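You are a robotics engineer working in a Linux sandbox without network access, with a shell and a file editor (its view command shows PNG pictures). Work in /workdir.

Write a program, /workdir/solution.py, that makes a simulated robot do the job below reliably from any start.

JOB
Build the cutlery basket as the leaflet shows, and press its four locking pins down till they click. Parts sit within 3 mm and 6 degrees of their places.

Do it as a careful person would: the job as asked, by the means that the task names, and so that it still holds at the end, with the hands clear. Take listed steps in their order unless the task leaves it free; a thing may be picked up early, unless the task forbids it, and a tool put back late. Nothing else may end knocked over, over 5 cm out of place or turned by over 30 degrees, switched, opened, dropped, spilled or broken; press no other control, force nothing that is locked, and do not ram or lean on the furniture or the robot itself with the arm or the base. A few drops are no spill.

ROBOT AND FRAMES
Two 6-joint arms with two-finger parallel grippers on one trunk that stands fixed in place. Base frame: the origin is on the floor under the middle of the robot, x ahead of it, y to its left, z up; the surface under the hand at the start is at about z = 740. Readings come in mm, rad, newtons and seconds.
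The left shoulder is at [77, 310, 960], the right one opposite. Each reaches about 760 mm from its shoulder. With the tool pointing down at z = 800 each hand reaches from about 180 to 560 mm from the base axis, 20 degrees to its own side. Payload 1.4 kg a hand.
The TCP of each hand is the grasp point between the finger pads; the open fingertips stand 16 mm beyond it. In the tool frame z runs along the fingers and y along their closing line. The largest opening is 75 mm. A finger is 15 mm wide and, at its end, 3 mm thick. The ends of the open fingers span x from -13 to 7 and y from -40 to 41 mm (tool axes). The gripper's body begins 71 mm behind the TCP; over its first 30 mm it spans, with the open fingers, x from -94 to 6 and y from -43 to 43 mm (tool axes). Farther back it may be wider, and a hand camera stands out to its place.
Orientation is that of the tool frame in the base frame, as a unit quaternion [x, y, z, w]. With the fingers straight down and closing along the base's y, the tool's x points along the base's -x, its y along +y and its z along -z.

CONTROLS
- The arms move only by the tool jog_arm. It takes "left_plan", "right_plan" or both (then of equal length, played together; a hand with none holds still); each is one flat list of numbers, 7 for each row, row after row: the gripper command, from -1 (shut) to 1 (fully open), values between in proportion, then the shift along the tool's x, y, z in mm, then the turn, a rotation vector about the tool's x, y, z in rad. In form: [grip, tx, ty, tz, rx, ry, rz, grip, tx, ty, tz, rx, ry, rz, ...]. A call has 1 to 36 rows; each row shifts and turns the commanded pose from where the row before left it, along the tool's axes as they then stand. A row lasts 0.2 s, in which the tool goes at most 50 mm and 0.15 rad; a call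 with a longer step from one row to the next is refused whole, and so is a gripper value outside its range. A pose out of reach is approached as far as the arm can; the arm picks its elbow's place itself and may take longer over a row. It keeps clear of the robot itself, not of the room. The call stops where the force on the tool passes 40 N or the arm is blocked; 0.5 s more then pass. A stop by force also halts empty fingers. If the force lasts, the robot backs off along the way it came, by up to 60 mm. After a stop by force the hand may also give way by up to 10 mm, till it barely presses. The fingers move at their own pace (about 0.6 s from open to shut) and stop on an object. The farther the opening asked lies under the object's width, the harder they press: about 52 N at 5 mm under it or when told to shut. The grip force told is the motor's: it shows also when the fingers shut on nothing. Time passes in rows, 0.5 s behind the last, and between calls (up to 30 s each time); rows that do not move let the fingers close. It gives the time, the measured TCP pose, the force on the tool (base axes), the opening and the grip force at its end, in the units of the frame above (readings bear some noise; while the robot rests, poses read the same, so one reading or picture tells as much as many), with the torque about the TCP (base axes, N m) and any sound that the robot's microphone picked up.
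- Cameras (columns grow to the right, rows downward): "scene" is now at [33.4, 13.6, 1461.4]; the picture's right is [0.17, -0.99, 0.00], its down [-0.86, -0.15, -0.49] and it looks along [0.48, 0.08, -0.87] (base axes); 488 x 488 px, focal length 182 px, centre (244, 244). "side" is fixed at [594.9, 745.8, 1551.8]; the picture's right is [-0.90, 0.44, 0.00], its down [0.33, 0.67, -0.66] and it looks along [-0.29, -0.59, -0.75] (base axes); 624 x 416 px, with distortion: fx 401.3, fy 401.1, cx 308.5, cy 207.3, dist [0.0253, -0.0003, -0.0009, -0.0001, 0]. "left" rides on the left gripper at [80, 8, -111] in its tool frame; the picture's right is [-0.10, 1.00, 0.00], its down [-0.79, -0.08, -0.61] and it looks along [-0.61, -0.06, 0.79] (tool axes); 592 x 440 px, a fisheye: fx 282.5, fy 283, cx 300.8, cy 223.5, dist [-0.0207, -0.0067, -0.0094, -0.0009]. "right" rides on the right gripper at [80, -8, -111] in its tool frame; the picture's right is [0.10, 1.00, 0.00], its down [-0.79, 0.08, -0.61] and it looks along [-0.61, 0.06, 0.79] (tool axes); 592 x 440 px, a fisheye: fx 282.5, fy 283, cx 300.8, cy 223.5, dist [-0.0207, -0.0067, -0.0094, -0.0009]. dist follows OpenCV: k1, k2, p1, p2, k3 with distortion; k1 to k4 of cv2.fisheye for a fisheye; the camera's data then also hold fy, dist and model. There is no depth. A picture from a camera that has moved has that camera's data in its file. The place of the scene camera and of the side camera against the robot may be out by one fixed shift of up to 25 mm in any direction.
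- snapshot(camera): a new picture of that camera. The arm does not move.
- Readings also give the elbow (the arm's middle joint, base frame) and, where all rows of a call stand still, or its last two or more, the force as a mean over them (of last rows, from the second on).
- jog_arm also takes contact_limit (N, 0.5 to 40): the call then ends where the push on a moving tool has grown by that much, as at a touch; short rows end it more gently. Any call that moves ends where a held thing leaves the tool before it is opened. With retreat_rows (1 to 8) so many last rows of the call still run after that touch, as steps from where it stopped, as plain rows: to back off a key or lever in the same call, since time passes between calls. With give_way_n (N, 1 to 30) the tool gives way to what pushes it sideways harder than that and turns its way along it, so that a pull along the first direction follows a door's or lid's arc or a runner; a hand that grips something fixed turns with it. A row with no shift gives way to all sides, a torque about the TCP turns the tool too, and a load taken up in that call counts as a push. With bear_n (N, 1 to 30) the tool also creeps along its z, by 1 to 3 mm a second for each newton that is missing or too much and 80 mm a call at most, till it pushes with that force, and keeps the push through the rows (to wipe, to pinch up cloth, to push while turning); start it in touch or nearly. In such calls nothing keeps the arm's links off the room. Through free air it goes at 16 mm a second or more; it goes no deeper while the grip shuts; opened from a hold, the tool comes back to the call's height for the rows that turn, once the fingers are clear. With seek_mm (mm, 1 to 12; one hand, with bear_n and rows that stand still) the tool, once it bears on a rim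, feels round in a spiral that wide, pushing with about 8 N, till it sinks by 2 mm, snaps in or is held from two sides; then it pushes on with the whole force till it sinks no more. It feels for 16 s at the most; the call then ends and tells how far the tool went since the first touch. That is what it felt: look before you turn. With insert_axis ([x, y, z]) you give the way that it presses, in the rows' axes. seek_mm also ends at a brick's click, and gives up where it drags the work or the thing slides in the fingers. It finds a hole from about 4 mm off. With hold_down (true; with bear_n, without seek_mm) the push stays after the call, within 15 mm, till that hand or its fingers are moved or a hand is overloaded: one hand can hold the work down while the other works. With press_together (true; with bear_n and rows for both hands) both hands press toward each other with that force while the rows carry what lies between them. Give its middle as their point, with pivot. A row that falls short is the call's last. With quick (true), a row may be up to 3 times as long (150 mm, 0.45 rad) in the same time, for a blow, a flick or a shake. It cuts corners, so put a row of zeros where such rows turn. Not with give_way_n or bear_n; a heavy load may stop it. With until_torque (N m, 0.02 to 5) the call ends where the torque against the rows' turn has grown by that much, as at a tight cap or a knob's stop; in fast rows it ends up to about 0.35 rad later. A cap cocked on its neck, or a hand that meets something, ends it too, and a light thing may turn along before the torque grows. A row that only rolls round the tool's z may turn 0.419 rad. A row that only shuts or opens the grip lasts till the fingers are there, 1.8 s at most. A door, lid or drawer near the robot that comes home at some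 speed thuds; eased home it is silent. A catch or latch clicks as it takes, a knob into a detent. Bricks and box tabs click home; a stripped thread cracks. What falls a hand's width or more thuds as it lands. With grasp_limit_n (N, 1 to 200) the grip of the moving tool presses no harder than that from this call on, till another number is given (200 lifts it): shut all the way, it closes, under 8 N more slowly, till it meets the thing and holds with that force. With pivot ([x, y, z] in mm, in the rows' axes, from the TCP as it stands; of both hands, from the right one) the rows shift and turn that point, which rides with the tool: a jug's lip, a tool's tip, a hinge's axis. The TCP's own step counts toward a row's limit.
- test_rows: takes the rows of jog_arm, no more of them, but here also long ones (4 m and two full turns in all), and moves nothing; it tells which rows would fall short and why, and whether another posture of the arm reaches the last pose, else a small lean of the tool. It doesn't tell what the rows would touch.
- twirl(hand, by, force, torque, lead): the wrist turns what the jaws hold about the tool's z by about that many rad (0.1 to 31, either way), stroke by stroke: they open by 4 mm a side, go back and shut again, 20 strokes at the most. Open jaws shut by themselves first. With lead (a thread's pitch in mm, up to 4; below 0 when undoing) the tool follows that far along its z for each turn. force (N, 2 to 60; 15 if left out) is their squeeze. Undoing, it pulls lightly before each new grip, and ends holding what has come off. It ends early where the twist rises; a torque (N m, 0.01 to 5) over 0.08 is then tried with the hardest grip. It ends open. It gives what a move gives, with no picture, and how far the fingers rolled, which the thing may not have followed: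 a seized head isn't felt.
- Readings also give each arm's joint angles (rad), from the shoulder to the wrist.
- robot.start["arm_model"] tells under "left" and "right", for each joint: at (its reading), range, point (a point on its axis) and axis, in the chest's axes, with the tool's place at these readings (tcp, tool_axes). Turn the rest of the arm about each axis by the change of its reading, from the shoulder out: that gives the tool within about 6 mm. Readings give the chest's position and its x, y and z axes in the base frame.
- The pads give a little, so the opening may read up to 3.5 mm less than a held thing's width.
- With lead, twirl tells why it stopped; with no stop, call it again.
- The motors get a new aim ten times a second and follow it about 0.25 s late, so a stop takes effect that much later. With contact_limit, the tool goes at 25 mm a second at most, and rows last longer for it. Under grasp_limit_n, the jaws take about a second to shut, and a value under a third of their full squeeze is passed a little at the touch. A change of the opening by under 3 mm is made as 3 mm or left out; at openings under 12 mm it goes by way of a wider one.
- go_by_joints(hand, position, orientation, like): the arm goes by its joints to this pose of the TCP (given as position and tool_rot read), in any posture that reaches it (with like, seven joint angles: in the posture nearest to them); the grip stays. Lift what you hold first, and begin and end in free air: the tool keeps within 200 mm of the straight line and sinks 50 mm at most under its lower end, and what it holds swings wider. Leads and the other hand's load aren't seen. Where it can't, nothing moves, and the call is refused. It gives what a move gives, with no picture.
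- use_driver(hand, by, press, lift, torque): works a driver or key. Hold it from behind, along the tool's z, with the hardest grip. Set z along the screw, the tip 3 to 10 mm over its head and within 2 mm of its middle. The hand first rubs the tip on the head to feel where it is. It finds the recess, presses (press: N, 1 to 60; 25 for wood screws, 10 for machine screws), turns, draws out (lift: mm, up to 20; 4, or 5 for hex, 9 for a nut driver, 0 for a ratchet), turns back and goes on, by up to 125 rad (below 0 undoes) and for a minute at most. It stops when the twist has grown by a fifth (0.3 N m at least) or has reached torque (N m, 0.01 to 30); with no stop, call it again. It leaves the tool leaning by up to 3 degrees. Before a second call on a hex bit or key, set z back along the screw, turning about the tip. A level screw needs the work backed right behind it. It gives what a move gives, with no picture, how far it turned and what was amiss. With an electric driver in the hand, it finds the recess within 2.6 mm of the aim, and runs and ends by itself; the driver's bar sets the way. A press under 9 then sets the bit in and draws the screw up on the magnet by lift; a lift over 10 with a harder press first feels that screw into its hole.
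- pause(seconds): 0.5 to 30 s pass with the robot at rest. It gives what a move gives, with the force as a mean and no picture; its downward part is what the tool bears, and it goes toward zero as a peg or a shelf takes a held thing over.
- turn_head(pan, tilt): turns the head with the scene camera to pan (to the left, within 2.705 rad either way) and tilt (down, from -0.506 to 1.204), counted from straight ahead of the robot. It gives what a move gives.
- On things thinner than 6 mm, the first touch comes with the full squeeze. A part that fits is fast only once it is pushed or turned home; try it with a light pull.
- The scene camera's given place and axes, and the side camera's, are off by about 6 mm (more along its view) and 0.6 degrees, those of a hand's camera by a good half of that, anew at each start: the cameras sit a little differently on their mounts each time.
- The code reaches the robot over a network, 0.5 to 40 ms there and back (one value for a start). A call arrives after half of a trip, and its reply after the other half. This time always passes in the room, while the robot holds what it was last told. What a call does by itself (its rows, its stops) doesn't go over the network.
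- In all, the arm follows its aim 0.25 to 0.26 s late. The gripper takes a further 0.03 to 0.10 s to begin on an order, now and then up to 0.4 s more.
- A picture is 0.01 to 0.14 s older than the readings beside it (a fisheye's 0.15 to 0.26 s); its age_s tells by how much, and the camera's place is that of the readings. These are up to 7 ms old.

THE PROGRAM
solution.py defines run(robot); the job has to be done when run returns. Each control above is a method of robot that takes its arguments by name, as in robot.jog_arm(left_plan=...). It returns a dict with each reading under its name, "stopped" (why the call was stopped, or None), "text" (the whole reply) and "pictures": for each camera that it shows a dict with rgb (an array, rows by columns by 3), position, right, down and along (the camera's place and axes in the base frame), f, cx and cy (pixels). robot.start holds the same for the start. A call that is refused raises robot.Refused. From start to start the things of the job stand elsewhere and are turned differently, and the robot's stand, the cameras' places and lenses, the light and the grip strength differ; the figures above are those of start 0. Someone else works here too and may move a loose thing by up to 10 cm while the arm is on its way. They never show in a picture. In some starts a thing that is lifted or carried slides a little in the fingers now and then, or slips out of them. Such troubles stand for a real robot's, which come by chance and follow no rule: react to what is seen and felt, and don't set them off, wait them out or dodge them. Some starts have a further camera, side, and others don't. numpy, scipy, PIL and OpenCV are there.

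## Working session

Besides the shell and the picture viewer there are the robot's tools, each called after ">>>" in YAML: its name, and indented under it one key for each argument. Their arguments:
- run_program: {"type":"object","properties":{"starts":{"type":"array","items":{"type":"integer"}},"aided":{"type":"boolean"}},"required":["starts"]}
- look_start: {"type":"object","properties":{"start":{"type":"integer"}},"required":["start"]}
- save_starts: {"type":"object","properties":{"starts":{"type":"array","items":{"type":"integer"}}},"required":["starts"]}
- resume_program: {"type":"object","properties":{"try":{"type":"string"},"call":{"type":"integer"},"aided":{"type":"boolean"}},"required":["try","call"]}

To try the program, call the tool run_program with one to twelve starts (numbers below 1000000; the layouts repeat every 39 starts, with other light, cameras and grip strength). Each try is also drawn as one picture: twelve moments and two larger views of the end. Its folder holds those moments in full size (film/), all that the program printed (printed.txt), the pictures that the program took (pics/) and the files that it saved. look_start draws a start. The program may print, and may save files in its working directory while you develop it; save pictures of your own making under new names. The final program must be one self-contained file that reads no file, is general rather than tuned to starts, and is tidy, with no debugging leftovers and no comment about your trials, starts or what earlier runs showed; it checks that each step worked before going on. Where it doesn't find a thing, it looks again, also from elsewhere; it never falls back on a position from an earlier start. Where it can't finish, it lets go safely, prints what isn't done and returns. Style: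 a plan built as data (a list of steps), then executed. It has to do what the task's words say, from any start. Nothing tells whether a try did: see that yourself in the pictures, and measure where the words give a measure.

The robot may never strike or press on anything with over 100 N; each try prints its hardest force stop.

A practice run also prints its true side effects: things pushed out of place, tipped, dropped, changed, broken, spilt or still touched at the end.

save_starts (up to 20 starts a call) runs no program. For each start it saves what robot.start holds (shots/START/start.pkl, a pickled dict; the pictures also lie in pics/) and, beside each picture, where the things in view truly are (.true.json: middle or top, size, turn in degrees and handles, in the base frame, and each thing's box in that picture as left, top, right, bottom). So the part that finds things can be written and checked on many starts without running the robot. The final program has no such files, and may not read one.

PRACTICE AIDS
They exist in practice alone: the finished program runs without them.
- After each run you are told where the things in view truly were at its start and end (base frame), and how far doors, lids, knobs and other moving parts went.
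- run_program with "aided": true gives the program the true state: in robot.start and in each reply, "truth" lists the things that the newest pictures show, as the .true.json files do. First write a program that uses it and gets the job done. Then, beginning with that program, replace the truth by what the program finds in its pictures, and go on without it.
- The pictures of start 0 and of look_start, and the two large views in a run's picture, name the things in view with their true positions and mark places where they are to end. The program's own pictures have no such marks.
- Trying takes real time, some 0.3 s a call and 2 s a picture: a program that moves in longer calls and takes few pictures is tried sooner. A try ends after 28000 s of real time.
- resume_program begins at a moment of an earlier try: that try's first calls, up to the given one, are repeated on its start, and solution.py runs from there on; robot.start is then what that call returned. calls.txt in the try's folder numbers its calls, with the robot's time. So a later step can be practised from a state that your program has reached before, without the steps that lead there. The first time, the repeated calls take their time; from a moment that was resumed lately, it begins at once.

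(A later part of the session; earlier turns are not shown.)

```bash
cd /workdir; cat src/i_work.py
```

```text
# ---------------------------------------------------------------- looking, taking and fitting

PARKED = np.array([-0.75, 0, 1.55, 1.3, 1.57, 0])
DODGES = [(0, 0), (0, 0), (1.3, 0), (-0.7, 1.1), (-0.7, -1.1), (1.1, 1.9), (-2.2, 0), (1.1, -1.9)]
SEATING_FORCES, PIN_PLAY = (6, 10, 14), 39
FINGERTIP = np.array([PAD_X, 0, 15.5])
PADS = at(PAD_X, 0, 6)
SLIDE_DOUBT = np.array([1.0, 0.05, 1.0, 0.002, 0.018, 0.002])
COCKED_DOUBT = np.array([2.5, 0.7, 2.5, 0.05, 0.07, 0.05])
STRAY_DOUBTS = {**dict.fromkeys((*CARRIERS, "rail"), doubts(8, 0.1, 0.0003, 0.04)),
                **dict.fromkeys(("long divider", "short divider"), doubts(4, 4, 0.08, 0.04)),
                **dict.fromkeys(("post", "pin"), doubts(4, 4, 0.18, 0.001))}


class Worker:
    """The skills of the two arms."""

    def __init__(self, robot):
        self.robot, self.world = robot, World()
        self.right, self.left = self.arms = [Arm(robot, side, self.world) for side in ("right", "left")]

    def other(self, arm):
        return self.left if arm is self.right else self.right

    def held(self, arm):
        return [thing for thing in self.world.things if thing.hand is arm]

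    def cargo(self, arm):
        return [(thing.shape, thing.own_pose) for thing in self.held(arm)]

    def obstacles(self, arm):
        return self.world.solids([arm, *self.held(arm)])

    def travel(self, arm, joints):
        if abs(joints - arm.joints).max() > 0.06:
            arm.glide(way_to(arm, joints, self.obstacles(arm), self.cargo(arm)))

    def park(self, arm):
        self.travel(arm, PARKED)

    def slacken(self, thing, amount):
        """The held thing may have slid in the fingers."""
        self.world.loosen(thing, amount * SLIDE_DOUBT, thing.hand.tool() @ PADS)

    def picture(self, arm):
        return self.world.view_of(arm, self.robot.snapshot(camera=arm.side)["pictures"][arm.side])

    def look(self, arm, suspects=()):
        """Fits all that a new picture shows, the held things last.

        Where a loose thing seems to have moved, or a suspect divider that shows its face, a second picture
        has to bear that out."""
        world, view = self.world, self.picture(arm)
        things = [thing for thing in world.things if not thing.hand and not thing.missing]
        rails = [rail for rail in world.of("rail") if rail in things and rail.base and rail.base.kind == "rail tray"]
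        facing = [thing for thing in suspects if abs(unit(thing.place - view.pose[:3, 3]) @ thing.pose[:3, 1]) > 0.4]
        loose = [thing for thing in things if not thing.base and thing.kind in STRAY_DOUBTS] + rails + facing
        strays = [thing for thing in loose if norm(thing.place - view.pose[:3, 3]) < 380
                  and world.witness(view, thing, STRAY_DOUBTS[thing.kind], 0.62)]
        if strays:
            view = self.picture(arm)
        for thing in strays:
            world.reconsider(view, thing, STRAY_DOUBTS[thing.kind], 0.62)
        world.see(view, things)
        for thing in self.held(self.other(arm)):
            world.reconsider(view, thing, 8 * SLIDE_DOUBT, {"post": 0, "pin": 0.35}.get(thing.kind, 0.5), thing.hand.tool() @ PADS)
            world.see(view, [thing])
        for thing in self.held(arm):
            self.check_grip(view, thing)
        return view

    def check_grip(self, view, thing):
        """Fits a held thing to its own hand's picture, which tells little of how a pin's shiny shaft leans."""
        sigmas = SLIDE_DOUBT * (8, 8, 8, 8, 1.5 if thing.kind == "pin" else 8, 8)
        self.world.reconsider(view, thing, sigmas, 0.62 if thing.kind == "post" else 0.42, thing.hand.tool() @ PADS)
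        self.world.see(view, [thing])
        if not HANDLING[thing.kind].flat and thing.fit.points > 25 and thing.fit.support < 0.35:
            self.try_cocked(view, thing)

    def try_cocked(self, view, thing):
        """A round thing that doesn't show where it should may sit askew between the pads."""
        world, pose, cov = self.world, thing.own_pose, self.world.cov.copy()

        def backing(turn):
            cocked = PADS @ turned(turn) @ inverse(PADS) @ pose
            world.regrip(thing, cocked, adjoint(inverse(cocked) @ PADS) * COCKED_DOUBT)
            return world.backing([view], [thing]) - 0.25 * norm(turn)

        turns = combos(*[np.arange(-2, 3)] * 2) @ [0.14 * np.cross(Y, pose[:3, 2]), 0.2 * Y]
        if backing(max(turns, key=backing)) > 0.4:
            world.see(view, [thing])
        else:
            thing.own_pose, world.cov = pose, cov

    def look_at(self, arm, target, distance, **wishes):
        """A picture of a place, or None if the arm can't take one."""
        joints = vantage(arm, np.array(target, float), self.obstacles(arm), self.cargo(arm), distance, **wishes)
        if joints is None:
            return None
        self.travel(arm, joints)
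        return self.look(arm)

    def watch(self, arm, target, depth, afresh):
        """Has the other hand's camera look from the side at work that goes so deep; gives that arm in a list if it can.

        Afresh, it keeps away from where it has looked so far."""
        own, last = unit((target - arm.camera()[:3, 3]) * [1, 1, 0]), unit(target - self.other(arm).camera()[:3, 3])
        lower = Solids([(shape, moved(pose, -drop * Z)) for shape, pose in arm.parts() for drop in np.linspace(-35, depth + 15, 4)])
        try:
            seen = self.look_at(self.other(arm), target, 230, steepness=40 * DEG, keep_off=lower,
                                wish=lambda sights: 2 * dot(sights, own) ** 2 + 8 * afresh * np.exp(-8 * norm(sights - last) ** 2))
        except Trouble:
            seen = None
        return [self.other(arm)] if seen else []

    def expect(self, thing):
        """The last picture must have shown the thing, or what rests on it."""
        fits = [rider.fit for rider in self.world.family(thing) if not rider.lost]
        if sum(fit.points * (fit.support - 0.38) for fit in fits) < -2:
            thing.lost = not thing.hand
            raise Trouble(f"the {thing.kind} isn't where it was")

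    def hover(self, arm, goal, points, slack, watchers=()):
        """Comes to rest at a pose that depends on what is seen there, keeping higher till the arm gets it right."""
        error = 6.0
        for _ in range(5):
            spare = np.clip(1.5 * (error - 1), 0, 8)
            arm.run_in(raised(goal(), spare), points)
            error = norm(arm.miss(raised(goal(), spare), points) * [1, 1, 0.4]).max()
            for eye in (arm, *watchers):
                self.look(eye)
            if error < slack and norm(arm.miss(raised(goal(), spare), points)).max() < 3 * slack:
                break

    def take(self, errand):
        arm, thing, way, tips = errand.arm, errand.thing, HANDLING[errand.thing.kind], FINGERTIP[None]

        def goal(height=22):
            """However a round thing is seen to lean between the fingers, the tool leans as planned."""
            tool = thing.pose @ errand.grip
            lean = 0 if way.flat else rotvec(tool[:3, :3].T @ planned[:3, :3])[1]
            return raised(tool @ PADS @ turned(lean * Y) @ inverse(PADS), height)

        arm.errand, arm.gap, giver, lift = errand, errand.gap, thing.hand, lift_for(self.world, thing)
        self.world.turn_over(thing, errand.turn)
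        planned = thing.pose @ errand.grip
        if not giver:
            self.park(self.other(arm))
        self.travel(arm, arm.joints_for(goal(HOVER + 15))[0])
        self.world.loosen(thing, doubts(0.5, 0.2, 0.003 if way.flat else 0.025, 0.003) * (1 if thing.base else 2))
        self.look(arm)
        self.expect(thing)
        thing.misses.append(goal(0))
        self.hover(arm, goal, tips, np.clip((errand.gap - errand.width) / 7, 0.9, 1.8))
        self.expect(thing)
        arm.run_in(goal(), tips, 22)
        if norm(arm.miss(goal(0), tips)).max() > 6.5:
            raise Trouble(f"the fingers don't get round the {thing.kind}")
        arm.grip(0)
        if not arm.pinches():
            raise Trouble(f"the fingers have missed the {thing.kind}")
        thing.haunts = [thing.haunts[0] if giver else seat_of(thing), errand.seat]
        thing.misses.pop()
        self.world.hand_over(thing, arm, np.zeros(6))
        self.centre(thing, errand.grip)
        if giver:
            giver.grip(giver.errand.gap)
            giver.slide(giver.tool() @ at(z=-45))
            return
        if lift > way.lift:
            self.tug(arm, thing)
        self.lift(arm, lift, () if thing.haunts[0].base else (8, 16, 32))

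    def tug(self, arm, thing):
        """Makes sure that a divider comes free of the basket; one that takes the basket along is left in it."""
        arm.rise(15)
        self.look(arm)
        try:
            self.expect(*self.world.of("basket"))
        except Trouble:
            arm.rise(-15)
            arm.grip(arm.errand.gap)
            self.world.hand_over(thing, None, np.zeros(6))
            thing.lost = True
            raise

    def centre(self, thing, grip):
        """The pads have set the thing straight between them."""
        pose, flat = thing.own_pose, HANDLING[thing.kind].flat
        axis = pose[:3, :3] @ (grip[:3, 1] if flat else Z)
        turn = np.cross(axis, Y if flat else unit(axis * [1, 0, 1]))
        pivot = at(*apply(pose @ grip, (PAD_X, 0, 6)))
        pose = moved(pivot @ turned(turn) @ inverse(pivot) @ pose, -pivot[1, 3] * Y)
        spread = adjoint(inverse(pose) @ pivot) * [1.0, 0.3, 0.7, 0.012, 0.025, 0.012]
        self.world.regrip(thing, pose, spread * (4 if thing.kind == "basket" else 1))

    def lift(self, arm, height, reaches):
        """Goes up, and aside by one of the reaches where something overhangs."""
        shifts = np.vstack([0 * X] + [reach * spins(8)[:, :3, 0] for reach in reaches])
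        heights = np.append(np.linspace(5, 35, 7), np.linspace(36, height, 6))
        steps = np.outer(heights, Z) + np.minimum(heights / 20, 1)[:, None] * shifts[:, None]
        paths, margins = arm.joints_for(moved(arm.tool(), steps))
        gaps = clearance(arm, paths, arm.opening, self.obstacles(arm), self.cargo(arm))
        costs = (np.maximum(9 - gaps, 0) ** 2).mean(1) + 0.3 * norm(shifts) + 100 * (margins.min(1) < 0.02)
        arm.glide(paths[costs.argmin()], 20)

    def back_off(self, arm):
        """Goes up; an arm at the end of its reach has to come nearer for that."""
        if arm.joints_for(raised(arm.tool(), 40))[1] > 0:
            arm.rise(40)
        else:
            self.lift(arm, 40, (15, 30, 60))

    def carry(self, arm, thing, seat, gap):
        """Brings the held thing over a seat; gives the turn in which it will sit there."""
        way = HANDLING[thing.kind]
        turn, _ = Stances(arm, seat.pose, way.upright_turns, inverse(thing.own_pose)[None], [gap], seat.depth + HOVER,
                          self.world.solids([*self.arms, thing])).best(0)
        if turn is None:
            raise Trouble(f"the {arm.side} arm can't reach the seat of the {thing.kind}")
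        turn = way.upright_turns[turn]
        self.park(self.other(arm))
        self.travel(arm, arm.joints_for(moved(seat.pose @ turn @ inverse(thing.own_pose), (seat.depth + HOVER) * Z))[0])
        if not arm.pinches():
            raise Trouble(f"the {thing.kind} has slipped out")
        self.slacken(thing, 1.5)
        self.look(arm)
        if seat.base:
            self.expect(seat.base)
        return turn

    def set_down(self, arm, thing, seat, gap):
        """Puts the held basket down on the table, without much care for its place."""
        turn = self.carry(arm, thing, Seat(None, seat.pose), gap)
        arm.slide(moved(seat.pose @ turn @ arm.errand.grip, -3 * Z), 8)
        landed = at(*thing.place[:2], TABLE, yaw_of(thing.pose))
        arm.grip(gap)
        self.world.put(thing, landed, doubts(5, 0.2, 0.0005, 0.03))
        thing.haunts = []
        arm.rise(HOVER + 15)
        self.look(arm)
        self.expect(thing)

    def fit_in(self, arm, thing, seat, gap):
        """Slides the held thing into a seat, trying a little to each side where it meets the rim."""
        way, turn = HANDLING[thing.kind], self.carry(arm, thing, seat, gap)

        def goal(height, dodge=(0, 0)):
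            return moved(seat.pose @ turn @ inverse(thing.own_pose), (*dodge, height))

        def points():
            return apply(thing.own_pose, way.points) if seat.catch else PADS[None, :3, 3]

        def watch(afresh=False):
            return self.watch(arm, apply(goal(seat.depth), points()).mean(0) + (30 if seat.proud else 10) * Z, seat.depth, afresh)

        def sinks(depth):
            arm.push(3, points().mean(0))
            self.slacken(thing, 0.5)
            if seat.base:
                self.world.loosen(seat.base, doubts(0.6, 0.05, 0.0003, 0.003))
            for eye in [arm] + watchers:
                self.look(eye)
            miss = arm.miss(goal(seat.depth - depth), points())
            return -miss[:, 2].min() < 2.5 and norm(miss[:, :2]).max() < 11

        def slides():
            arm.push(0, points().mean(0), rests=0)
            arm.slide(goal(seat.depth - 20), 10)
            return sinks(16)

        watchers = watch() if seat.proud or way.flat else []
        for attempt, dodge in enumerate(DODGES):
            self.hover(arm, lambda: goal(seat.depth + 6, dodge), points(), 0.9, watchers)
            if watchers and attempt % 3 == 2:
                watchers = watch(afresh=True)
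            elif seat.catch and not watchers and (attempt or self.world.doubt(thing, seat.base, way.points)[:2].max() > 0.7):
                watchers = watch()
            arm.run_in(goal(seat.depth + 1, dodge), points(), 1 + seat.catch)
            if sinks(seat.catch) and (not seat.proud or slides()) or not seat.catch:
                break
            arm.rise(seat.depth + 20 + arm.miss(goal(0), points())[:, 2].max())
            self.slacken(thing, 1.5)
            for eye in watchers:
                self.look(eye)
        else:
            raise Trouble(f"the {thing.kind} won't go in")
        arm.heard = ""
        try:
            if seat.proud:
                arm.push(0, points().mean(0), rests=0)
                arm.slide(goal(seat.depth - PIN_PLAY), 10)
                arm.drive(goal, points().mean(0), SEATING_FORCES, enough=8)
            elif seat.catch:
                arm.push(3, points().mean(0), rests=0)
                arm.slide(goal(-1), 10)
                arm.push(SEATING_FORCES[0], points().mean(0))
            arm.push(0, points().mean(0))
        finally:
            thing.locked = "snap" in arm.heard
            self.let_go(arm, thing, seat, turn, gap)
        for eye in watchers + [arm]:
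            self.look(eye, [thing] * ("divider" in thing.kind))
        self.expect(thing)
        if not seat.catch:
            self.look_across(arm, thing, doubts(1, 1, 0.06, 0.001))
        elif not seat.holds(thing):
            thing.lost, thing.haunts = True, [seat]
            raise Trouble(f"the {thing.kind} isn't in its seat")

    def let_go(self, arm, thing, seat, turn, gap):
        """A seat that has caught a thing tells its place better than the hand does."""
        if seat.catch:
            height = seat.misfit(thing)[:, 2].mean() - seat.proud
            self.world.put(thing, moved(seat.pose @ turn, np.clip(height, -seat.proud, seat.depth) * Z), doubts(0.4, 2.5, 0.012, 0.003), seat.base)
            self.world.loosen(seat.base, doubts(1.5, 0.05, 0.0003, 0.006))
        else:
            self.world.hand_over(thing, None, doubts(3, 3, 0.1, 0.001))
        thing.haunts = []
        arm.grip(gap)
        arm.rise(HOVER)

    def look_across(self, arm, thing, sigmas):
        """A look from the side tells how a thing leans and how deep it sits."""
        divider = "divider" in thing.kind
        lengthwise = thing.pose[:2, 0 if divider else 2]
        self.park(self.other(arm))
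        self.world.loosen(thing, sigmas)
        if self.look_at(arm, thing.place + 70 * divider * Z, 210, steepness=50 * DEG,
                        wish=lambda sights: 6 * (sights[:, :2] @ lengthwise) ** 2):
            self.expect(thing)

    def pass_on(self, arm, thing, seat, gap):
        """Holds a thing up, and has the other hand take it from there."""
        self.carry(arm, thing, seat, gap)
        if not self.transfer([thing], seat.onward):
            raise Trouble(f"the {seat.taker.side} hand can't take the {thing.kind} over")

    def deliver(self, errand, seat):
        skill = self.pass_on if seat.taker else self.set_down if errand.thing.kind == "basket" else self.fit_in
        skill(errand.arm, errand.thing, seat, errand.gap)

    def transfer(self, things, seats, limit=np.inf):
        """Takes one of the things to one of the seats; tells whether a hand can do that at a cost under the limit."""
        idle = [arm for arm in self.arms if not self.held(arm)]
        errand = best_errand(self.world, idle, things, seats, limit) if things and seats else None
        if errand:
            self.take(errand)
            self.deliver(errand, errand.seat)
        return bool(errand)

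    def press_stance(self, thing, place):
        """The arm and the tool's pose to press on a place; leaning fingers skid ahead, so they start short of it."""
        tilts = np.array([0, -12, 12, -24, 24, -36, 36]) * DEG
        grips = np.array([moved(pinch(0 * Z, tilt, FINGERTIP[2]), 6 * abs(tilt) * Z) for tilt in tilts])
        options = []
        for arm in self.arms:
            stances = Stances(arm, at(*place), spins(12), grips, 0 * tilts, HOVER, self.world.solids([*self.arms, thing]))
            for grip in range(len(grips)):
                turn, cost = stances.best(grip)
                options.append((cost + 0.4 * grip, arm, stances.poses[grip, turn or 0]))
        cost, *stance = min(options, key=lambda option: option[0])
        if cost == np.inf:
            raise Trouble(f"no hand can press on the {thing.kind}")
        return stance

    def press(self, thing, seat, end, forces):
        """Presses one end of a thing down its seat with the shut fingertips, harder and harder till it snaps."""
        spot, tip = HANDLING[thing.kind].spots[end], FINGERTIP
        arm, pose = self.press_stance(thing, apply(thing.pose, spot))
        stance = moved(pose, -apply(thing.pose, spot))

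        def goal(height):
            return moved(stance, apply(thing.pose, spot) + height * Z)

        self.park(self.other(arm))
        arm.gap = 40
        self.travel(arm, arm.joints_for(goal(HOVER))[0])
        self.world.loosen(thing, doubts(0.3, 0.5 + seat.misfit(thing)[end, 2] / 8, 0.015, 0.001))
        self.look(arm)
        thing.haunts = [seat]
        self.expect(thing)
        arm.grip(0)
        for _ in range(3):
            arm.run_in(goal(8), tip[None])
            if norm(arm.miss(goal(8), tip)) < 2:
                break
        arm.run_in(goal(2), tip[None], 5)
        arm.heard, travel = "", max(seat.misfit(thing)[end, 2], 0)
        left = np.clip(arm.drive(lambda height: goal(height - travel), tip, forces), 0, travel)
        thing.locked |= "snap" in arm.heard
        thing.own_pose = moved(thing.pose, -(travel if thing.locked else travel - left) * Z)
        self.world.loosen(thing, doubts(0.3, 2 if thing.locked else 2 + travel / 4, 0.012, 0.003))
        self.world.loosen(thing.root, doubts(1, 0.05, 0.0003, 0.004))
        arm.push(0, tip, rests=0)
        arm.rise(HOVER + arm.miss(goal(0), tip)[2])
        arm.grip(40)
        self.look(arm)
        self.expect(thing)
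        thing.haunts = []
```

```bash
cd /workdir; cat src/j_job.py
```

```text
# ---------------------------------------------------------------- the job

LOOKS = {"right": [(330, -350), (500, -350), (500, -50), (350, -50)], "left": [(330, 300), (500, 300), (450, 100)]}
NEAR_EDGE, FAR_EDGE, SHIFT_REACH = (200, -650), (800, 600), 104
PIN_PROUD = 10.0
PRESS_FORCES = (9, 14, 19, 24, 30)
COST_LIMITS = (14, 20, np.inf)


def slab(top):
    """Stands for whatever may lie on the table unseen."""
    shape = Shape(DARK)
    shape.solid((0, -900, 700), (1200, 900, top))
    return shape, np.eye(4)


def fallen_top(kind):
    """How high a fallen thing may reach; a flat one can come to stand on the basket."""
    return 880 if kind in FACES else 822


class Job(Worker):
    """The steps of the job.  Each does only what is still missing, so it can be tried again."""

    def __init__(self, robot):
        super().__init__(robot)
        self.dice, self.setbacks, self.views = np.random.default_rng(0), 0, []
        self.basket = self.rail_tray = None

    def scan(self, arm, targets, distance, unseen, **wishes):
        """Pictures of places on the table; after a setback they are taken from elsewhere."""
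        if len(targets):
            self.park(self.other(arm))
        self.world.fixtures += unseen
        try:
            astray = self.dice.normal(size=(len(targets), 2)) * 25 * min(self.setbacks, 2)
            views = [self.look_at(arm, (*target, TABLE + 20), distance, **wishes) for target in targets + astray]
        finally:
            del self.world.fixtures[1:]
        return [view for view in views if view]

    def survey(self):
        world = self.world
        world.forget()
        unseen = [slab(850)] + [(SHAPES["leaflet"], at(530, y, TABLE) @ turned(LEAFLET_LEAN * Y)) for y in (-200, 200)]
        for arm in self.arms:
            arm.reset_aim()
        self.views = [view for arm in self.arms for view in self.scan(arm, LOOKS[arm.side], 330, unseen)]
        for kind in GUESSES:
            thing = world.add(kind, np.eye(4), np.ones(6))
            if not discover(world, self.views, thing):
                raise Trouble(f"the {kind} isn't found")
            if kind == "long divider":
                tray = self.add_tray("divider tray", thing, -CLIP_ROWS[1], doubts(1.5, 0.1, 0.0003, 0.01))
                for y in np.delete(CLIP_ROWS, 1):
                    world.add("long divider" if y < 0 else "short divider", tray.pose @ at(0, y, TRAY_FLOOR),
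                              doubts(1.5, 0.3, 0.02, 0.01), tray)
                self.settle_rows(tray)
            if kind == "rail":
                self.rail_tray = tray = self.add_tray("rail tray", thing, 0, doubts(2, 0.1, 0.0003, 0.02))
                for x in RACK_HOLES:
                    world.add("pin", tray.pose @ at(x, PIN_RACK_Y, 8), doubts(0.7, 0.5, 0.03, 0.001), tray)
            world.study(self.views, world.things[world.things.index(thing):])
        if min(world.backing([view], world.things) for view in self.views) < 0.4 - 0.08 * self.setbacks:
            raise Trouble("the pictures of the table don't agree")
        self.basket = world.of("basket")[0]
        for _ in range(4):
            world.add("post", self.rail_tray.pose @ at(25, 50), np.ones(6)).lost = True

    def add_tray(self, kind, part, y, sigmas):
        tray = self.world.add(kind, part.pose @ at(0, y, -TRAY_FLOOR), sigmas, part)
        part.base, tray.base = tray, None
        return tray

    def settle_rows(self, tray):
        """The divider that was found may be either of the two yellow ones."""
        options, scores = [tray.pose @ at(0, y) for y in CLIP_ROWS[1:4]], []
        for pose in options:
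            self.world.put(tray, pose, doubts(3, 0.1, 0.0003, 0.015))
            scores.append(self.world.backing(self.views, self.world.family(tray)))
        self.world.put(tray, options[np.argmax(scores)], doubts(4, 0.1, 0.0003, 0.02))
        for divider in self.world.family(tray):
            self.world.loosen(divider, doubts(1.2, 0, 0.015, 0.008))

    def known(self):
        return self.world.placed(self.arms)

    def lost(self, kind):
        return [thing for thing in self.world.of(kind) if thing.lost]

    def count_posts(self):
        """Finds the posts: those in the rack, then those that lie or stand about."""
        world, tray = self.world, self.rail_tray
        views = self.scan(self.right, apply(tray.pose, [(-50, 60, 0), (70, 60, 0)])[:, :2], 250, [slab(822)])
        for seat in self.free(self.rack_seats(), "post"):
            score, pose = try_shape(views + self.views[:4], SHAPES["post"], seat.pose, POST_DOUBT, Solids(self.known()))
            for post in self.lost("post")[:int(score > 0.48 and norm(pose[:3, 3] - seat.pose[:3, 3]) < 5)]:
                world.put(post, seat.pose, doubts(0.7, 0.3, 0.01, 0.001), tray)
                post.lost = False
        for view in views:
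            world.see(view, [post for post in world.of("post") if not post.lost])
        self.search("post", tray.place[:2] + (25, 50), (215, 170), views)

    def search(self, kind, middle, reach, views):
        """Looks for the lost parts of a kind round a place, and looks again where it is in doubt."""
        reach = np.add(reach, 50 * min(self.setbacks, 3))
        low, high = np.maximum(middle - reach, NEAR_EDGE), np.minimum(middle + reach, FAR_EDGE)
        targets = low + (high - low) * [(0.15, 0.28), (0.15, 0.8), (0.5, 0.8), (0.82, 0.8), (0.82, 0.28)]
        for bar, steepness in ((0.75, 90), (0.68, 65), (0.55, 90)):
            lost = self.lost(kind)
            if not lost:
                return
            for arm, own in ((self.right, targets[:, 1] < 150), (self.left, targets[:, 1] >= 150)):
                views = views + self.scan(arm, targets[own], 250, [slab(fallen_top(kind))], steepness=steepness * DEG)
            found = FINDERS[kind](kind, views, low, high, self.known())[:len(lost) + 1]
            for thing, (score, pose) in zip(lost, found):
                if score > bar:
                    self.world.put(thing, pose, doubts(2, 2.5, 0.05, 0.02 * (kind in FACES)))
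                    thing.lost, thing.haunts, thing.misses = False, [], []
            targets = np.array([pose[:2, 3] for score, pose in found if score <= bar] or [middle])
        if self.lost(kind):
            raise Trouble(f"a {kind} isn't found")

    def rack_seats(self):
        return [Seat(self.rail_tray, at(x, POST_RACK_Y, POST_RACK_HIGH + SHOULDER_AT), SPIGOT, 7) for x in RACK_HOLES]

    def stages(self, kind):
        """Places to change the grip.  A flat thing is held up between the arms; a post or pin
        is leant on the rail or the pin rack, or laid down in the open."""
        tray, solids = self.rail_tray, self.world.solids(self.arms)
        if kind in FACES:
            return [Seat(None, at(x, 0, 900, yaw * DEG) @ turned(-taker.outward * lean * DEG * X), taker=taker)
                    for taker in self.arms for x, yaw, lean in combos((400,), (-40, -20, 0, 20, 40), (30,)) if kind != "rail"]
        if kind == "post":
            leaning = [at(x, 80, 25.5) @ turned(-64 * DEG * X) for x in RACK_HOLES]
            leaning += [at(-112, y, 25.5) @ turned(-64 * DEG * Y) for y in (-62, 62)]
            lying, headings = at(z=POST_RADIUS) @ turned(90 * DEG * Y), spins(8)[:4]
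        else:
            feet = [at(x, -108, 7, 90 * DEG) for x in (-50, 0, 50)] + [at(-159, PIN_RACK_Y, 7), at(159, PIN_RACK_Y, 7, np.pi)]
            leaning = [foot @ turned(55.5 * DEG * Y) for foot in feet]
            lying, headings = at(-60, 0, PIN_RADIUS) @ turned(84.7 * DEG * Y), spins(8)
        stages = [Seat(tray, pose) for pose in leaning if all(
            norm(thing.place - (tray.pose @ pose)[:3, 3]) > 32 for thing in self.world.of(kind))]
        spots = tray.place * [1, 1, 0] + combos(np.arange(-110, 140, 12), np.arange(190, 520, 12), [TABLE])
        room = np.minimum(solids.distance(spots + 12 * Z), 90) - abs(spots[:, 1]) / 20
        return stages + [Seat(None, at(*spots[room.argmax()]) @ heading @ lying) for heading in headings if room.max() > 35]

    def seats(self, kind):
        """The basket's seats for a kind of part, those farthest from the robot first."""
        basket, top = self.basket, BASKET_HIGH + 2 * SHOULDER_AT
        return sorted({
            "long divider": [Seat(basket, at(0, y, FLOOR), BASKET_HIGH - FLOOR, 9) for y in LONG_SLOTS],
            "short divider": [Seat(basket, at(x, 0, FLOOR, np.pi / 2), BASKET_HIGH - FLOOR, 9) for x in SHORT_SLOTS],
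            "post": [Seat(basket, at(*corner, BASKET_HIGH + SHOULDER_AT), SPIGOT, 7) for corner in CORNERS],
            "rail": [Seat(basket, at(z=top), SPIGOT, 7)],
            "pin": [Seat(basket, at(*corner, top + RAIL_HIGH + HEAD_HIGH - PIN_LONG + PIN_PROUD),
                         PIN_LONG - HEAD_HIGH - PIN_PROUD - 1.5, 8, PIN_PROUD) for corner in CORNERS],
        }[kind], key=lambda seat: -seat.pose[0, 3])

    def free(self, seats, kind):
        return [seat for seat in seats if not any(map(seat.holds, self.world.of(kind)))]

    def spare(self, seats, kind):
        return [thing for thing in self.world.of(kind) if not any(seat.holds(thing) for seat in seats)]

    def fill(self, things, seats, limits):
        """Takes one of the things to a seat, or puts it down where it can be gripped better; tells whether it could."""
        kind, stages = things[0].kind, []
        for limit in limits:
            if self.transfer(things, seats[:1], limit) or self.transfer(things, seats[1:], limit):
                return True
            if not stages:
                stages = self.stages(kind)
                for stage in stages:
                    onward = best_errand(self.world, [stage.taker] if stage.taker else self.arms, [Thing(kind, stage.pose, None, None)], seats[:2], 18)
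                    stage.toll, stage.onward = onward.cost / 2 if onward else np.inf, seats
            if self.transfer(things, [stage for stage in stages if stage.toll < limit], 0.9 * limit):
                return True
        return False

    def gather_posts(self, count, limits):
        """Stands loose posts in the rack till it holds so many, or none of them can be taken at these costs."""
        rack = self.rack_seats()
        for _ in range(6):
            loose = self.spare(rack, "post")
            if len(loose) <= 4 - count or not self.fill(loose, self.free(rack, "post"), limits):
                return

    def building_sites(self):
        """Places for the basket, the handiest first; None stands for where it is."""
        basket = self.basket
        front = min(apply(tray.pose, np.insert(combos((-1, 1), (-1, 1)) * TRAY_HALF, 2, 0, axis=1))[:, 0].min()
                    for tray in self.world.of("rail tray", "divider tray"))
        sites = np.array([at(x, y, TABLE, yaw) for x, y, yaw in combos(
            np.arange(320, 560, 15), basket.place[1] + np.arange(-75, 76, 15), np.arange(-60, 120, 15) * DEG)])
        rim = apply(sites, basket.shape.edges[np.isclose(basket.shape.edges[:, 2], 0.7), :3][::2] + 6 * Z)
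        sites, rim = (each[rim[..., 0].min(1) > max(front - 10, 225)] for each in (sites, rim))
        sites = sites[self.world.solids([*self.arms, basket]).distance(rim).min(1) > 12]
        sites = np.vstack([[basket.pose], sites[np.argsort(sites[:, 0, 3])][:250]])
        turns = wrap(np.arctan2(sites[:, 1, 0], sites[:, 0, 0]) - yaw_of(basket.pose), np.pi)
        costs = 1.0 + norm(sites[:, :3, 3] - basket.place) / 200 + abs(turns)
        costs[0] = -1.0
        for post in self.spare(self.rack_seats(), "post"):
            gaps = norm(np.maximum(abs(apply(inverse(sites), [post.place])[:, 0, :2]) - BASKET_HALF, 0))
            costs += np.maximum(110 - gaps, 0) / 12
        for kind in ("long divider", "short divider", "rail", "pin"):
            way, starts = HANDLING[kind], np.array([thing.pose for thing in self.world.of(kind)])
            picks = [way.costs + reach_costs(arm, way, starts, way.lift).max(0) for arm in self.arms]
            for seat in self.seats(kind):
                costs += np.min([(pick + reach_costs(arm, way, sites @ seat.offset, seat.depth + HOVER)).min(1)
                                 for arm, pick in zip(self.arms, picks)], 0)
        return [sites[i] if i else None for i in np.argsort(costs)[:8]]

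    def bring_basket(self):
        for site in self.building_sites():
            if site is None or self.transfer([self.basket], [Seat(None, site)]):
                return

    def install(self, kind, count):
        """Fits parts of a kind till the basket holds so many."""
        seats = self.seats(kind)
        for _ in range(5):
            free, spare = self.free(seats, kind), self.spare(seats, kind)
            if len(seats) - len(free) >= count:
                return self.settle(kind) if kind != "pin" else None
            if not spare:
                self.world.of(kind)[self.setbacks % len(seats)].lost = True
                raise Trouble(f"a {kind} is missing")
            spare = [thing for thing in spare if kind in FACES and "tray" not in thing.root.kind] or spare
            if not self.fill(spare, free, COST_LIMITS):
                spare[self.setbacks % len(spare)].lost = True
                raise Trouble(f"no hand can take a {kind} to its seat")
        raise Trouble(f"the {kind} doesn't stay in its seat")

    def seated(self, kind):
        return [(thing, seat) for seat in self.seats(kind) for thing in self.world.of(kind) if seat.holds(thing)]

    def settle(self, kind):
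        """Presses down what stands too high, also when seen from the side."""
        for thing, seat in self.seated(kind):
            for _ in range(3):
                if seat.misfit(thing)[:, 2].max() >= 2.5 + self.setbacks:
                    self.look_across(self.left if thing.place[1] > 0 else self.right, thing, doubts(0.3, 2.5, 0.012, 0.001))
                heights = seat.misfit(thing)[:, 2]
                if heights.max() < 2.5 + self.setbacks:
                    break
                self.press(thing, seat, heights.argmax(), PRESS_FORCES[:2 + self.setbacks])
            else:
                raise Trouble(f"the {kind} doesn't go right down")

    def lock_pins(self, count):
        """Presses pins down till so many have clicked."""
        for pin, seat in self.seated("pin")[:count]:
            if not pin.locked:
                self.press(pin, seat, 0, PRESS_FORCES)
                pin.locked |= pin.fit.used and seat.misfit(pin)[0, 2] < 1 and self.setbacks > 2
                if not pin.locked:
                    raise Trouble("a pin hasn't clicked")

    def inspect(self):
        """Looks at the finished basket from both sides."""
        for arm in self.arms:
            self.park(self.other(arm))
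            self.look_at(arm, self.basket.place + 100 * Z, 280, steepness=65 * DEG)
        for kind, count in PARTS[:-1]:
            if self.free(self.seats(kind), kind):
                raise Trouble(f"a {kind} is out of its seat")
        self.install(*PARTS[-1])
        self.lock_pins(4)

    def withdraw(self):
        for arm in self.arms:
            self.park(arm)

    def look_round(self, thing, haunts):
        """Pictures from above and aslant of the places where a lost thing has been."""
        places = [thing.place[:2]]
        for seat in haunts:
            if min(norm(seat.pose[:2, 3] - place) for place in places) > 80:
                places.append(seat.pose[:2, 3])
        top = max(apply(rider.pose, rider.shape.balls()[:, :3])[:, 2].max() for rider in self.world.family(thing.root))
        unseen, views = [slab(fallen_top(thing.kind) if thing.haunts else max(822, top + 15))], []
        for arm in sorted(self.arms, key=lambda arm: 300 * len(self.held(arm)) - arm.outward * thing.place[1]):
            for steepness in (90, 55) if len(views) < 2 else ():
                views += self.scan(arm, np.array(places), 300 if thing.root.kind in CARRIERS else 250, unseen, steepness=steepness * DEG)
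        if not views:
            raise Trouble(f"no camera can look for the {thing.kind}")
        return views

    def find_again(self, thing):
        """Looks for a lost thing where it has been, and then round about."""
        world, root, haunts = self.world, thing.root, thing.haunts or [seat_of(thing)]
        views = self.look_round(thing, haunts)
        if root is not thing and world.backing(views, [root]) < 0.45:
            sweep(world, views, root, seat_of(root), SHIFT_REACH)
        reaches = (0,) if thing.kind in FINDERS else (0, SHIFT_REACH)
        if any(sweep(world, views, thing, seat, reach) for reach in reaches for seat in haunts):
            thing.lost, thing.haunts = False, []
        elif thing.kind in FINDERS:
            places = np.array([thing.place[:2]] + [seat.pose[:2, 3] for seat in haunts])
            self.search(thing.kind, places.mean(0), np.ptp(places, axis=0) / 2 + SHIFT_REACH + 20, views)
        else:
            raise Trouble(f"the {thing.kind} is lost")
        for view in views:
            world.see(view, world.family(thing.root))

    def recover(self):
        """Frees the arms, finds what is lost, and fits or puts back what a hand still holds."""
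        for arm in self.arms:
            for thing in self.held(arm):
                if not arm.pinches():
                    self.world.hand_over(thing, None, np.zeros(6))
                    thing.lost = True
            if not self.held(arm):
                arm.grip(max(arm.gap, 32))
            for least in (12, 6, 6):
                if clearance(arm, arm.joints, arm.gap, self.world.solids(self.arms + self.held(arm)), self.cargo(arm)) < least:
                    self.back_off(arm)
            arm.reset_aim()
        if self.setbacks > 1:
            self.world.mistrust()
        for thing in self.world.things:
            if thing.lost:
                self.find_again(thing)
        for arm in self.arms:
            for thing in self.held(arm):
                self.deliver(arm.errand, arm.errand.seat if self.setbacks < 3 else thing.haunts[0])

    def attempt(self, step, *arguments):
        """Tries a step till it has worked; tells whether it has."""
        for self.setbacks in range(7):
            try:
                self.world.daring = min(self.setbacks, 3)
                if self.setbacks:
                    self.recover()
                step(self, *arguments)
                return True
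            except (Trouble, self.robot.Refused) as trouble:
                print(f"Setback: {trouble}")
        return False

    def give_up(self):
        """Lowers what a hand still holds till it rests, lets go and withdraws."""
        for arm in self.arms:
            for thing in self.held(arm):
                for _ in range(60):
                    goal = moved(arm.tool(), -8 * Z)
                    arm.slide(goal)
                    if norm(arm.miss(goal, FINGERTIP)) > 5:
                        break
                self.world.hand_over(thing, None, np.zeros(6))
                arm.grip(40)
                arm.rise(50)
        self.withdraw()


PARTS = (("long divider", 2), ("short divider", 3), ("post", 4), ("rail", 1), ("pin", 4))
PLAN = [
    ("find the basket, the trays and their parts", Job.survey),
    ("find the posts", Job.count_posts),
    *((f"rack post {count} if it is easy to take", Job.gather_posts, count, COST_LIMITS[:2]) for count in range(1, 5)),
    ("bring the basket within reach", Job.bring_basket),
    *((f"rack post {count}", Job.gather_posts, count, COST_LIMITS) for count in range(1, 5)),
    *((f"fit {kind} {count} of {total}", Job.install, kind, count) for kind, total in PARTS for count in range(1, total + 1)),
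    *((f"press pin {count} of 4 till it clicks", Job.lock_pins, count) for count in range(1, 5)),
    ("check the basket", Job.inspect),
    ("take the hands away", Job.withdraw),
]


def run(robot):
    job = Job(robot)
    for done, (_, *step) in enumerate(PLAN):
        if not job.attempt(*step):
            print("Not done: " + "; ".join(text for text, *_ in PLAN[done:]))
            job.attempt(Job.give_up)
            return
    print("The basket is built and its four pins are locked.")
```

```bash
cd /workdir; cat src/f_arm.py; cat dev/rp2.py dev/unp.py dev/sub.py
```

```text
# ---------------------------------------------------------------- moving an arm

STIFFNESS = np.array([80, 80, 80, 10, 10, 10]) * 1000.0
FRICTION = np.array([0.009, 0.021, 0.015, 0.013, 0.012, 0.009])
LEAST_RUN = np.array([0.012, 0.02, 0.025, 0.025, 0.02, 0.02])
MOST_STRAIN = 0.17
RUN_UP, RUN_SHARES = 20.0, np.array([0.7, 0.4, 0.2, 0.08, 0.0])
WIDEST = 75.0


def strides(poses):
    """The shift and the turn from each pose to the next."""
    steps = inverse(poses[:-1]) @ poses[1:]
    return np.hstack([steps[:, :3, 3], rotvec(steps[:, :3, :3])])


def raised(tool, height):
    """The tool's pose moved as nearly upward as the plane between its fingers allows."""
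    return moved(tool, np.asarray(height)[..., None] * unit(Z - tool[..., 2:3, 1] * tool[..., :3, 1]))


class Arm(Hand):
    """The joints are springs with friction, so each one's aim has to lead it."""

    def __init__(self, robot, side, world):
        super().__init__(side, world, robot.start)
        self.robot, self.gap, self.errand = robot, WIDEST, None
        self.lags, self.runs, self.heard = np.array([-FRICTION, FRICTION]), np.zeros(6), ""
        self.adopt(self.joints)

    def take_in(self, reply):
        for hand in self.world.hands:
            hand.read(reply)
        self.heard += reply["text"]
        self.reply = reply

    def adopt(self, joints):
        """The robot now aims at these joint angles."""
        self.aim, self.strain, self.command = joints.copy(), np.zeros(6), forward(self.side, joints)

    def reset_aim(self):
        """After a stop the robot's aim isn't known, and the lags that were learnt may be wrong."""
        self.lags = np.array([-FRICTION, FRICTION])
        for swing in (0, 0.06, 0.15):
            self.adopt(self.joints - swing * np.eye(6)[0])
            with contextlib.suppress(self.robot.Refused):
                return self.take_in(self.robot.go_by_joints(
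                    hand=self.side, position=self.command[:3, 3].tolist(), like=np.insert(self.aim, 2, 0).tolist(),
                    orientation=Rotation.from_matrix(self.command[:3, :3]).as_quat().tolist()))
        self.adopt(self.joints)

    def play(self, aims, rests=1):
        """Sends joint aims as rows, rounded as the robot takes them."""
        aims = np.vstack([self.aim, np.clip(np.reshape(aims, (-1, 6)), JOINT_LOW + 0.01, JOINT_HIGH - 0.01)])
        for _ in range(2):
            steps = strides(forward(self.side, aims))
            parts = np.ceil(np.maximum(norm(steps[:, :3]) / 45, norm(steps[:, 3:]) / 0.135) + 1e-9).astype(int)
            aims = np.vstack([aims[:1]] + [np.linspace(a, b, n + 1)[1:] for a, b, n in zip(aims, aims[1:], parts)])
        rows = []
        for aim in aims[1:]:
            step = strides(np.array([self.command, forward(self.side, aim)]))[0]
            rows.append(np.append(step[:3].round(1), step[3:].round(4)))
            self.command = nudged(self.command, rows[-1])
        rows = np.insert(np.reshape(rows + [np.zeros(6)] * rests, (-1, 6)), 0, 2 * self.gap / WIDEST - 1, axis=1)
        for first in range(0, len(rows), 36):
            self.take_in(self.robot.jog_arm(**{self.side + "_plan": rows[first:first + 36].ravel().tolist()}))
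            if self.reply["stopped"]:
                self.adopt(self.joints)
                raise Trouble(f"the {self.side} arm was {self.reply['stopped']}")
            if "out of reach" in self.reply["text"]:
                self.reset_aim()
                raise Trouble(f"the {self.side} arm fell short of its aim")
        self.aim = aims[-1]

    def lead(self):
        return self.aim - self.strain - self.joints

    def lag(self, step):
        return np.where(step > 0, self.lags[1], self.lags[0])

    def glide(self, path, pace=35.0):
        """Follows a path of joint angles, starting and ending gently; a push is kept up on the way."""
        path = np.vstack([self.joints, path])
        steps = strides(forward(self.side, path))
        done = np.cumsum([0, *np.maximum(norm(steps[:, :3]), 330 * norm(steps[:, 3:])) + 1e-6])
        marks = [0.0]
        while marks[-1] < done[-1]:
            marks.append(marks[-1] + min(pace, 5 + marks[-1], 2.5 + 0.45 * (done[-1] - marks[-1])))
        path = np.transpose([np.interp(marks, done, angles) for angles in path.T])
        lead, aims = self.lead(), []
        for step, joints in zip(np.diff(path, axis=0), path[1:]):
            lead = lead + np.clip(abs(step) / 0.001 - 0.3, 0, 1) * (self.lag(step) - lead)
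            aims.append(joints + lead + self.strain)
        self.play(aims, rests=2)

    def slide(self, goal, pace=20.0):
        """Takes the tool straight to a pose."""
        self.glide(self.joints_for(between(self.tool(), goal, np.linspace(0, 1, 9)[1:]))[0], pace)

    def rise(self, height):
        self.strain = np.zeros(6)
        self.slide(raised(self.tool(), height))

    def run_in(self, goal, points, beyond=0.0):
        """Comes down to a pose, or on past it, with all joints moving, so that none of them sticks.

        A run that ends at the pose tells how far the joints lag."""
        joints, margin = self.joints_for(goal)
        if margin < 0:
            raise Trouble(f"the {self.side} arm can't reach its goal")
        start = raised(goal, RUN_UP)
        back, signs = self.joints_for(start)[0] - joints, combos(*[(-1, 1)] * 6)
        for trend in (back, joints - self.joints_for(raised(goal, -RUN_UP))[0]):
            signs = np.where(abs(trend) < 0.25 * LEAST_RUN, signs, np.sign(trend))
        runs = signs * np.maximum(abs(back), LEAST_RUN)
        astray = norm(apply(self.tool_at(joints + runs), points) - apply(start, points)).max(1)
        back = runs[(astray + 0.7 * (signs * self.runs < 0).sum(1)).argmin()]
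        path = [joints + share * back for share in RUN_SHARES]
        path += [self.joints_for(raised(goal, -depth))[0] for depth in np.linspace(0, beyond, 1 + int(np.ceil(beyond / 2.5)))[1:]]
        self.runs, self.strain = back, np.zeros(6)
        self.play([joints + back + self.lag(back)] * 2 + list(path + self.lag(-back)), rests=2)
        if not beyond:
            error = joints - self.joints
            self.lags[(back < 0).astype(int), np.arange(6)] += np.where(abs(error) > 0.003, 0.8, 0.45) * error
            self.lags = np.clip(self.lags, [-FRICTION - 0.04, FRICTION - 0.04], [0.04 - FRICTION, FRICTION + 0.04])

    def torques(self, force, point):
        """What it takes of the joints to push down so hard with a point that rides with the tool."""
        joints = self.joints + self.errors[:6] + self.errors[6:12] * gravity_loads(self.side, self.joints)
        place = apply(forward(self.side, joints), point)
        return np.concatenate([-force * Z, np.cross(place, -force * Z)]) @ joint_motions(self.side, joints)

    def push(self, force, point, rests=2):
        """Winds up the joints' springs till they push down with that force, or as hard as they can."""
        strain = self.torques(force, point) / STIFFNESS
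        strain *= MOST_STRAIN / max(MOST_STRAIN, *abs(strain))
        rows = 2 + int(abs(strain - self.strain).max() / 0.025)
        self.play(self.aim - self.strain + np.linspace(self.strain, strain, rows + 1)[1:], rests)
        self.strain = strain

    def drive(self, goal, point, forces, enough=-np.inf):
        """Pushes on toward goal(0) till it snaps or is low enough; gives the height that is left.

        Where it sticks, the push grows and rocks a little, and the aim stays close, since leaning fingers would skid."""
        def height():
            return -self.miss(goal(0), point)[2]

        stride, rock = 5, 0 * X
        while forces and height() > enough and "snap" not in self.heard:
            self.push(forces[0], point, rests=0)
            before = height()
            self.slide(moved(goal(max(before - stride, -2)), rock), 4)
            if norm(self.miss(goal(0), point)[:2]) > 15 or height() < -10:
                break
            if height() < before - 3:
                stride, rock = 14, 0 * X
            else:
                forces, stride, rock = forces[1:], 5, 2.5 * rot(2.4 * len(forces) * Z) @ X
        return height()

    def grip(self, gap):
        self.gap = gap
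        self.play([], rests=2)

    def pinches(self):
        return self.gap == 0 and max(self.errand.width - 4.5, 1.5) < self.opening < self.errand.width + 3

    def miss(self, goal, points):
        """How far points that ride with the tool are from where the goal pose has them."""
        return apply(goal, points) - apply(self.tool(), points)


"""Views that followed a pickled job."""
from ds import *
from unp import unp
def after(d,call,count,drop=True,opening=32):
    J=unp(f'/workdir/runs/{d}/job{call}.pkl'); w=J.world; V=[]; w.daring=0
    thing=J.errand.thing
    if drop and thing.hand: w.hand_over(thing,None,np.zeros(6)); thing.lost=True
    fs=sorted((int(f.split('/')[-1].split('_')[0]),f) for f in glob.glob(f'/workdir/runs/{d}/pics/*.png') if 'left' in f or 'right' in f)
    names={int(l.split()[0]):l.split()[-1] for l in open(f'/workdir/runs/{d}/calls.txt') if l.strip() and l.split()[0].isdigit()}
    for n,(_,f) in zip([n for n in names if names[n]=='snapshot'],[x for x in fs if x[0]]):
        if n>call and len(V)<count:
            p=json.load(open(f[:-3]+'json')); p['rgb']=cv2.imread(f)[...,::-1]; arm=J.left if 'left' in f else J.right; arm.opening=opening
            class R:
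                def snapshot(s,camera): return {'pictures':{camera:p}}
            J.robot=R(); V.append(J.look(arm)); V[-1].n=n
    return J,thing,V
def show(view,shape,pose,others=None,scale=1,col=(0,0,255)):
    im=cv2.resize((255*(np.clip(view.rgb[...,::-1],0,255)/255)**.8).astype('u1'),None,fx=scale,fy=scale,interpolation=cv2.INTER_CUBIC)
    if pose is not None:
        for p in view.outline(shape,pose,others or Solids([]),view.free)[0]:
            x,y=int((p[0]+.5)*scale),int((p[1]+.5)*scale); im[y-1:y+1,x-1:x+1]=col
    return im
def pictures(d):
    fs=sorted((int(f.split('/')[-1].split('_')[0]),f) for f in glob.glob(f'/workdir/runs/{d}/pics/*.png') if 'left' in f or 'right' in f)
    out=[None]
    for n,f in fs:
        if n: out.append(f)
    return out
def picture(f):
    p=json.load(open(f[:-3]+'json')); p['rgb']=cv2.imread(f)[...,::-1]; return p
import pickle,sol
class U(pickle.Unpickler):
    def persistent_load(s,p): return getattr(sol,p[2:]) if p[0]=='c' else sol.SHAPES[p[2:]] if p[0]=='s' else None
def unp(f): return U(open(f,'rb')).load()
def sub(p,*pairs):
    p='/workdir/'+p; s=open(p).read()
    for a,b in zip(pairs[::2],pairs[1::2]):
        assert s.count(a)==1,(p,a,s.count(a))
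        s=s.replace(a,b)
    open(p,'w').write(s)
```

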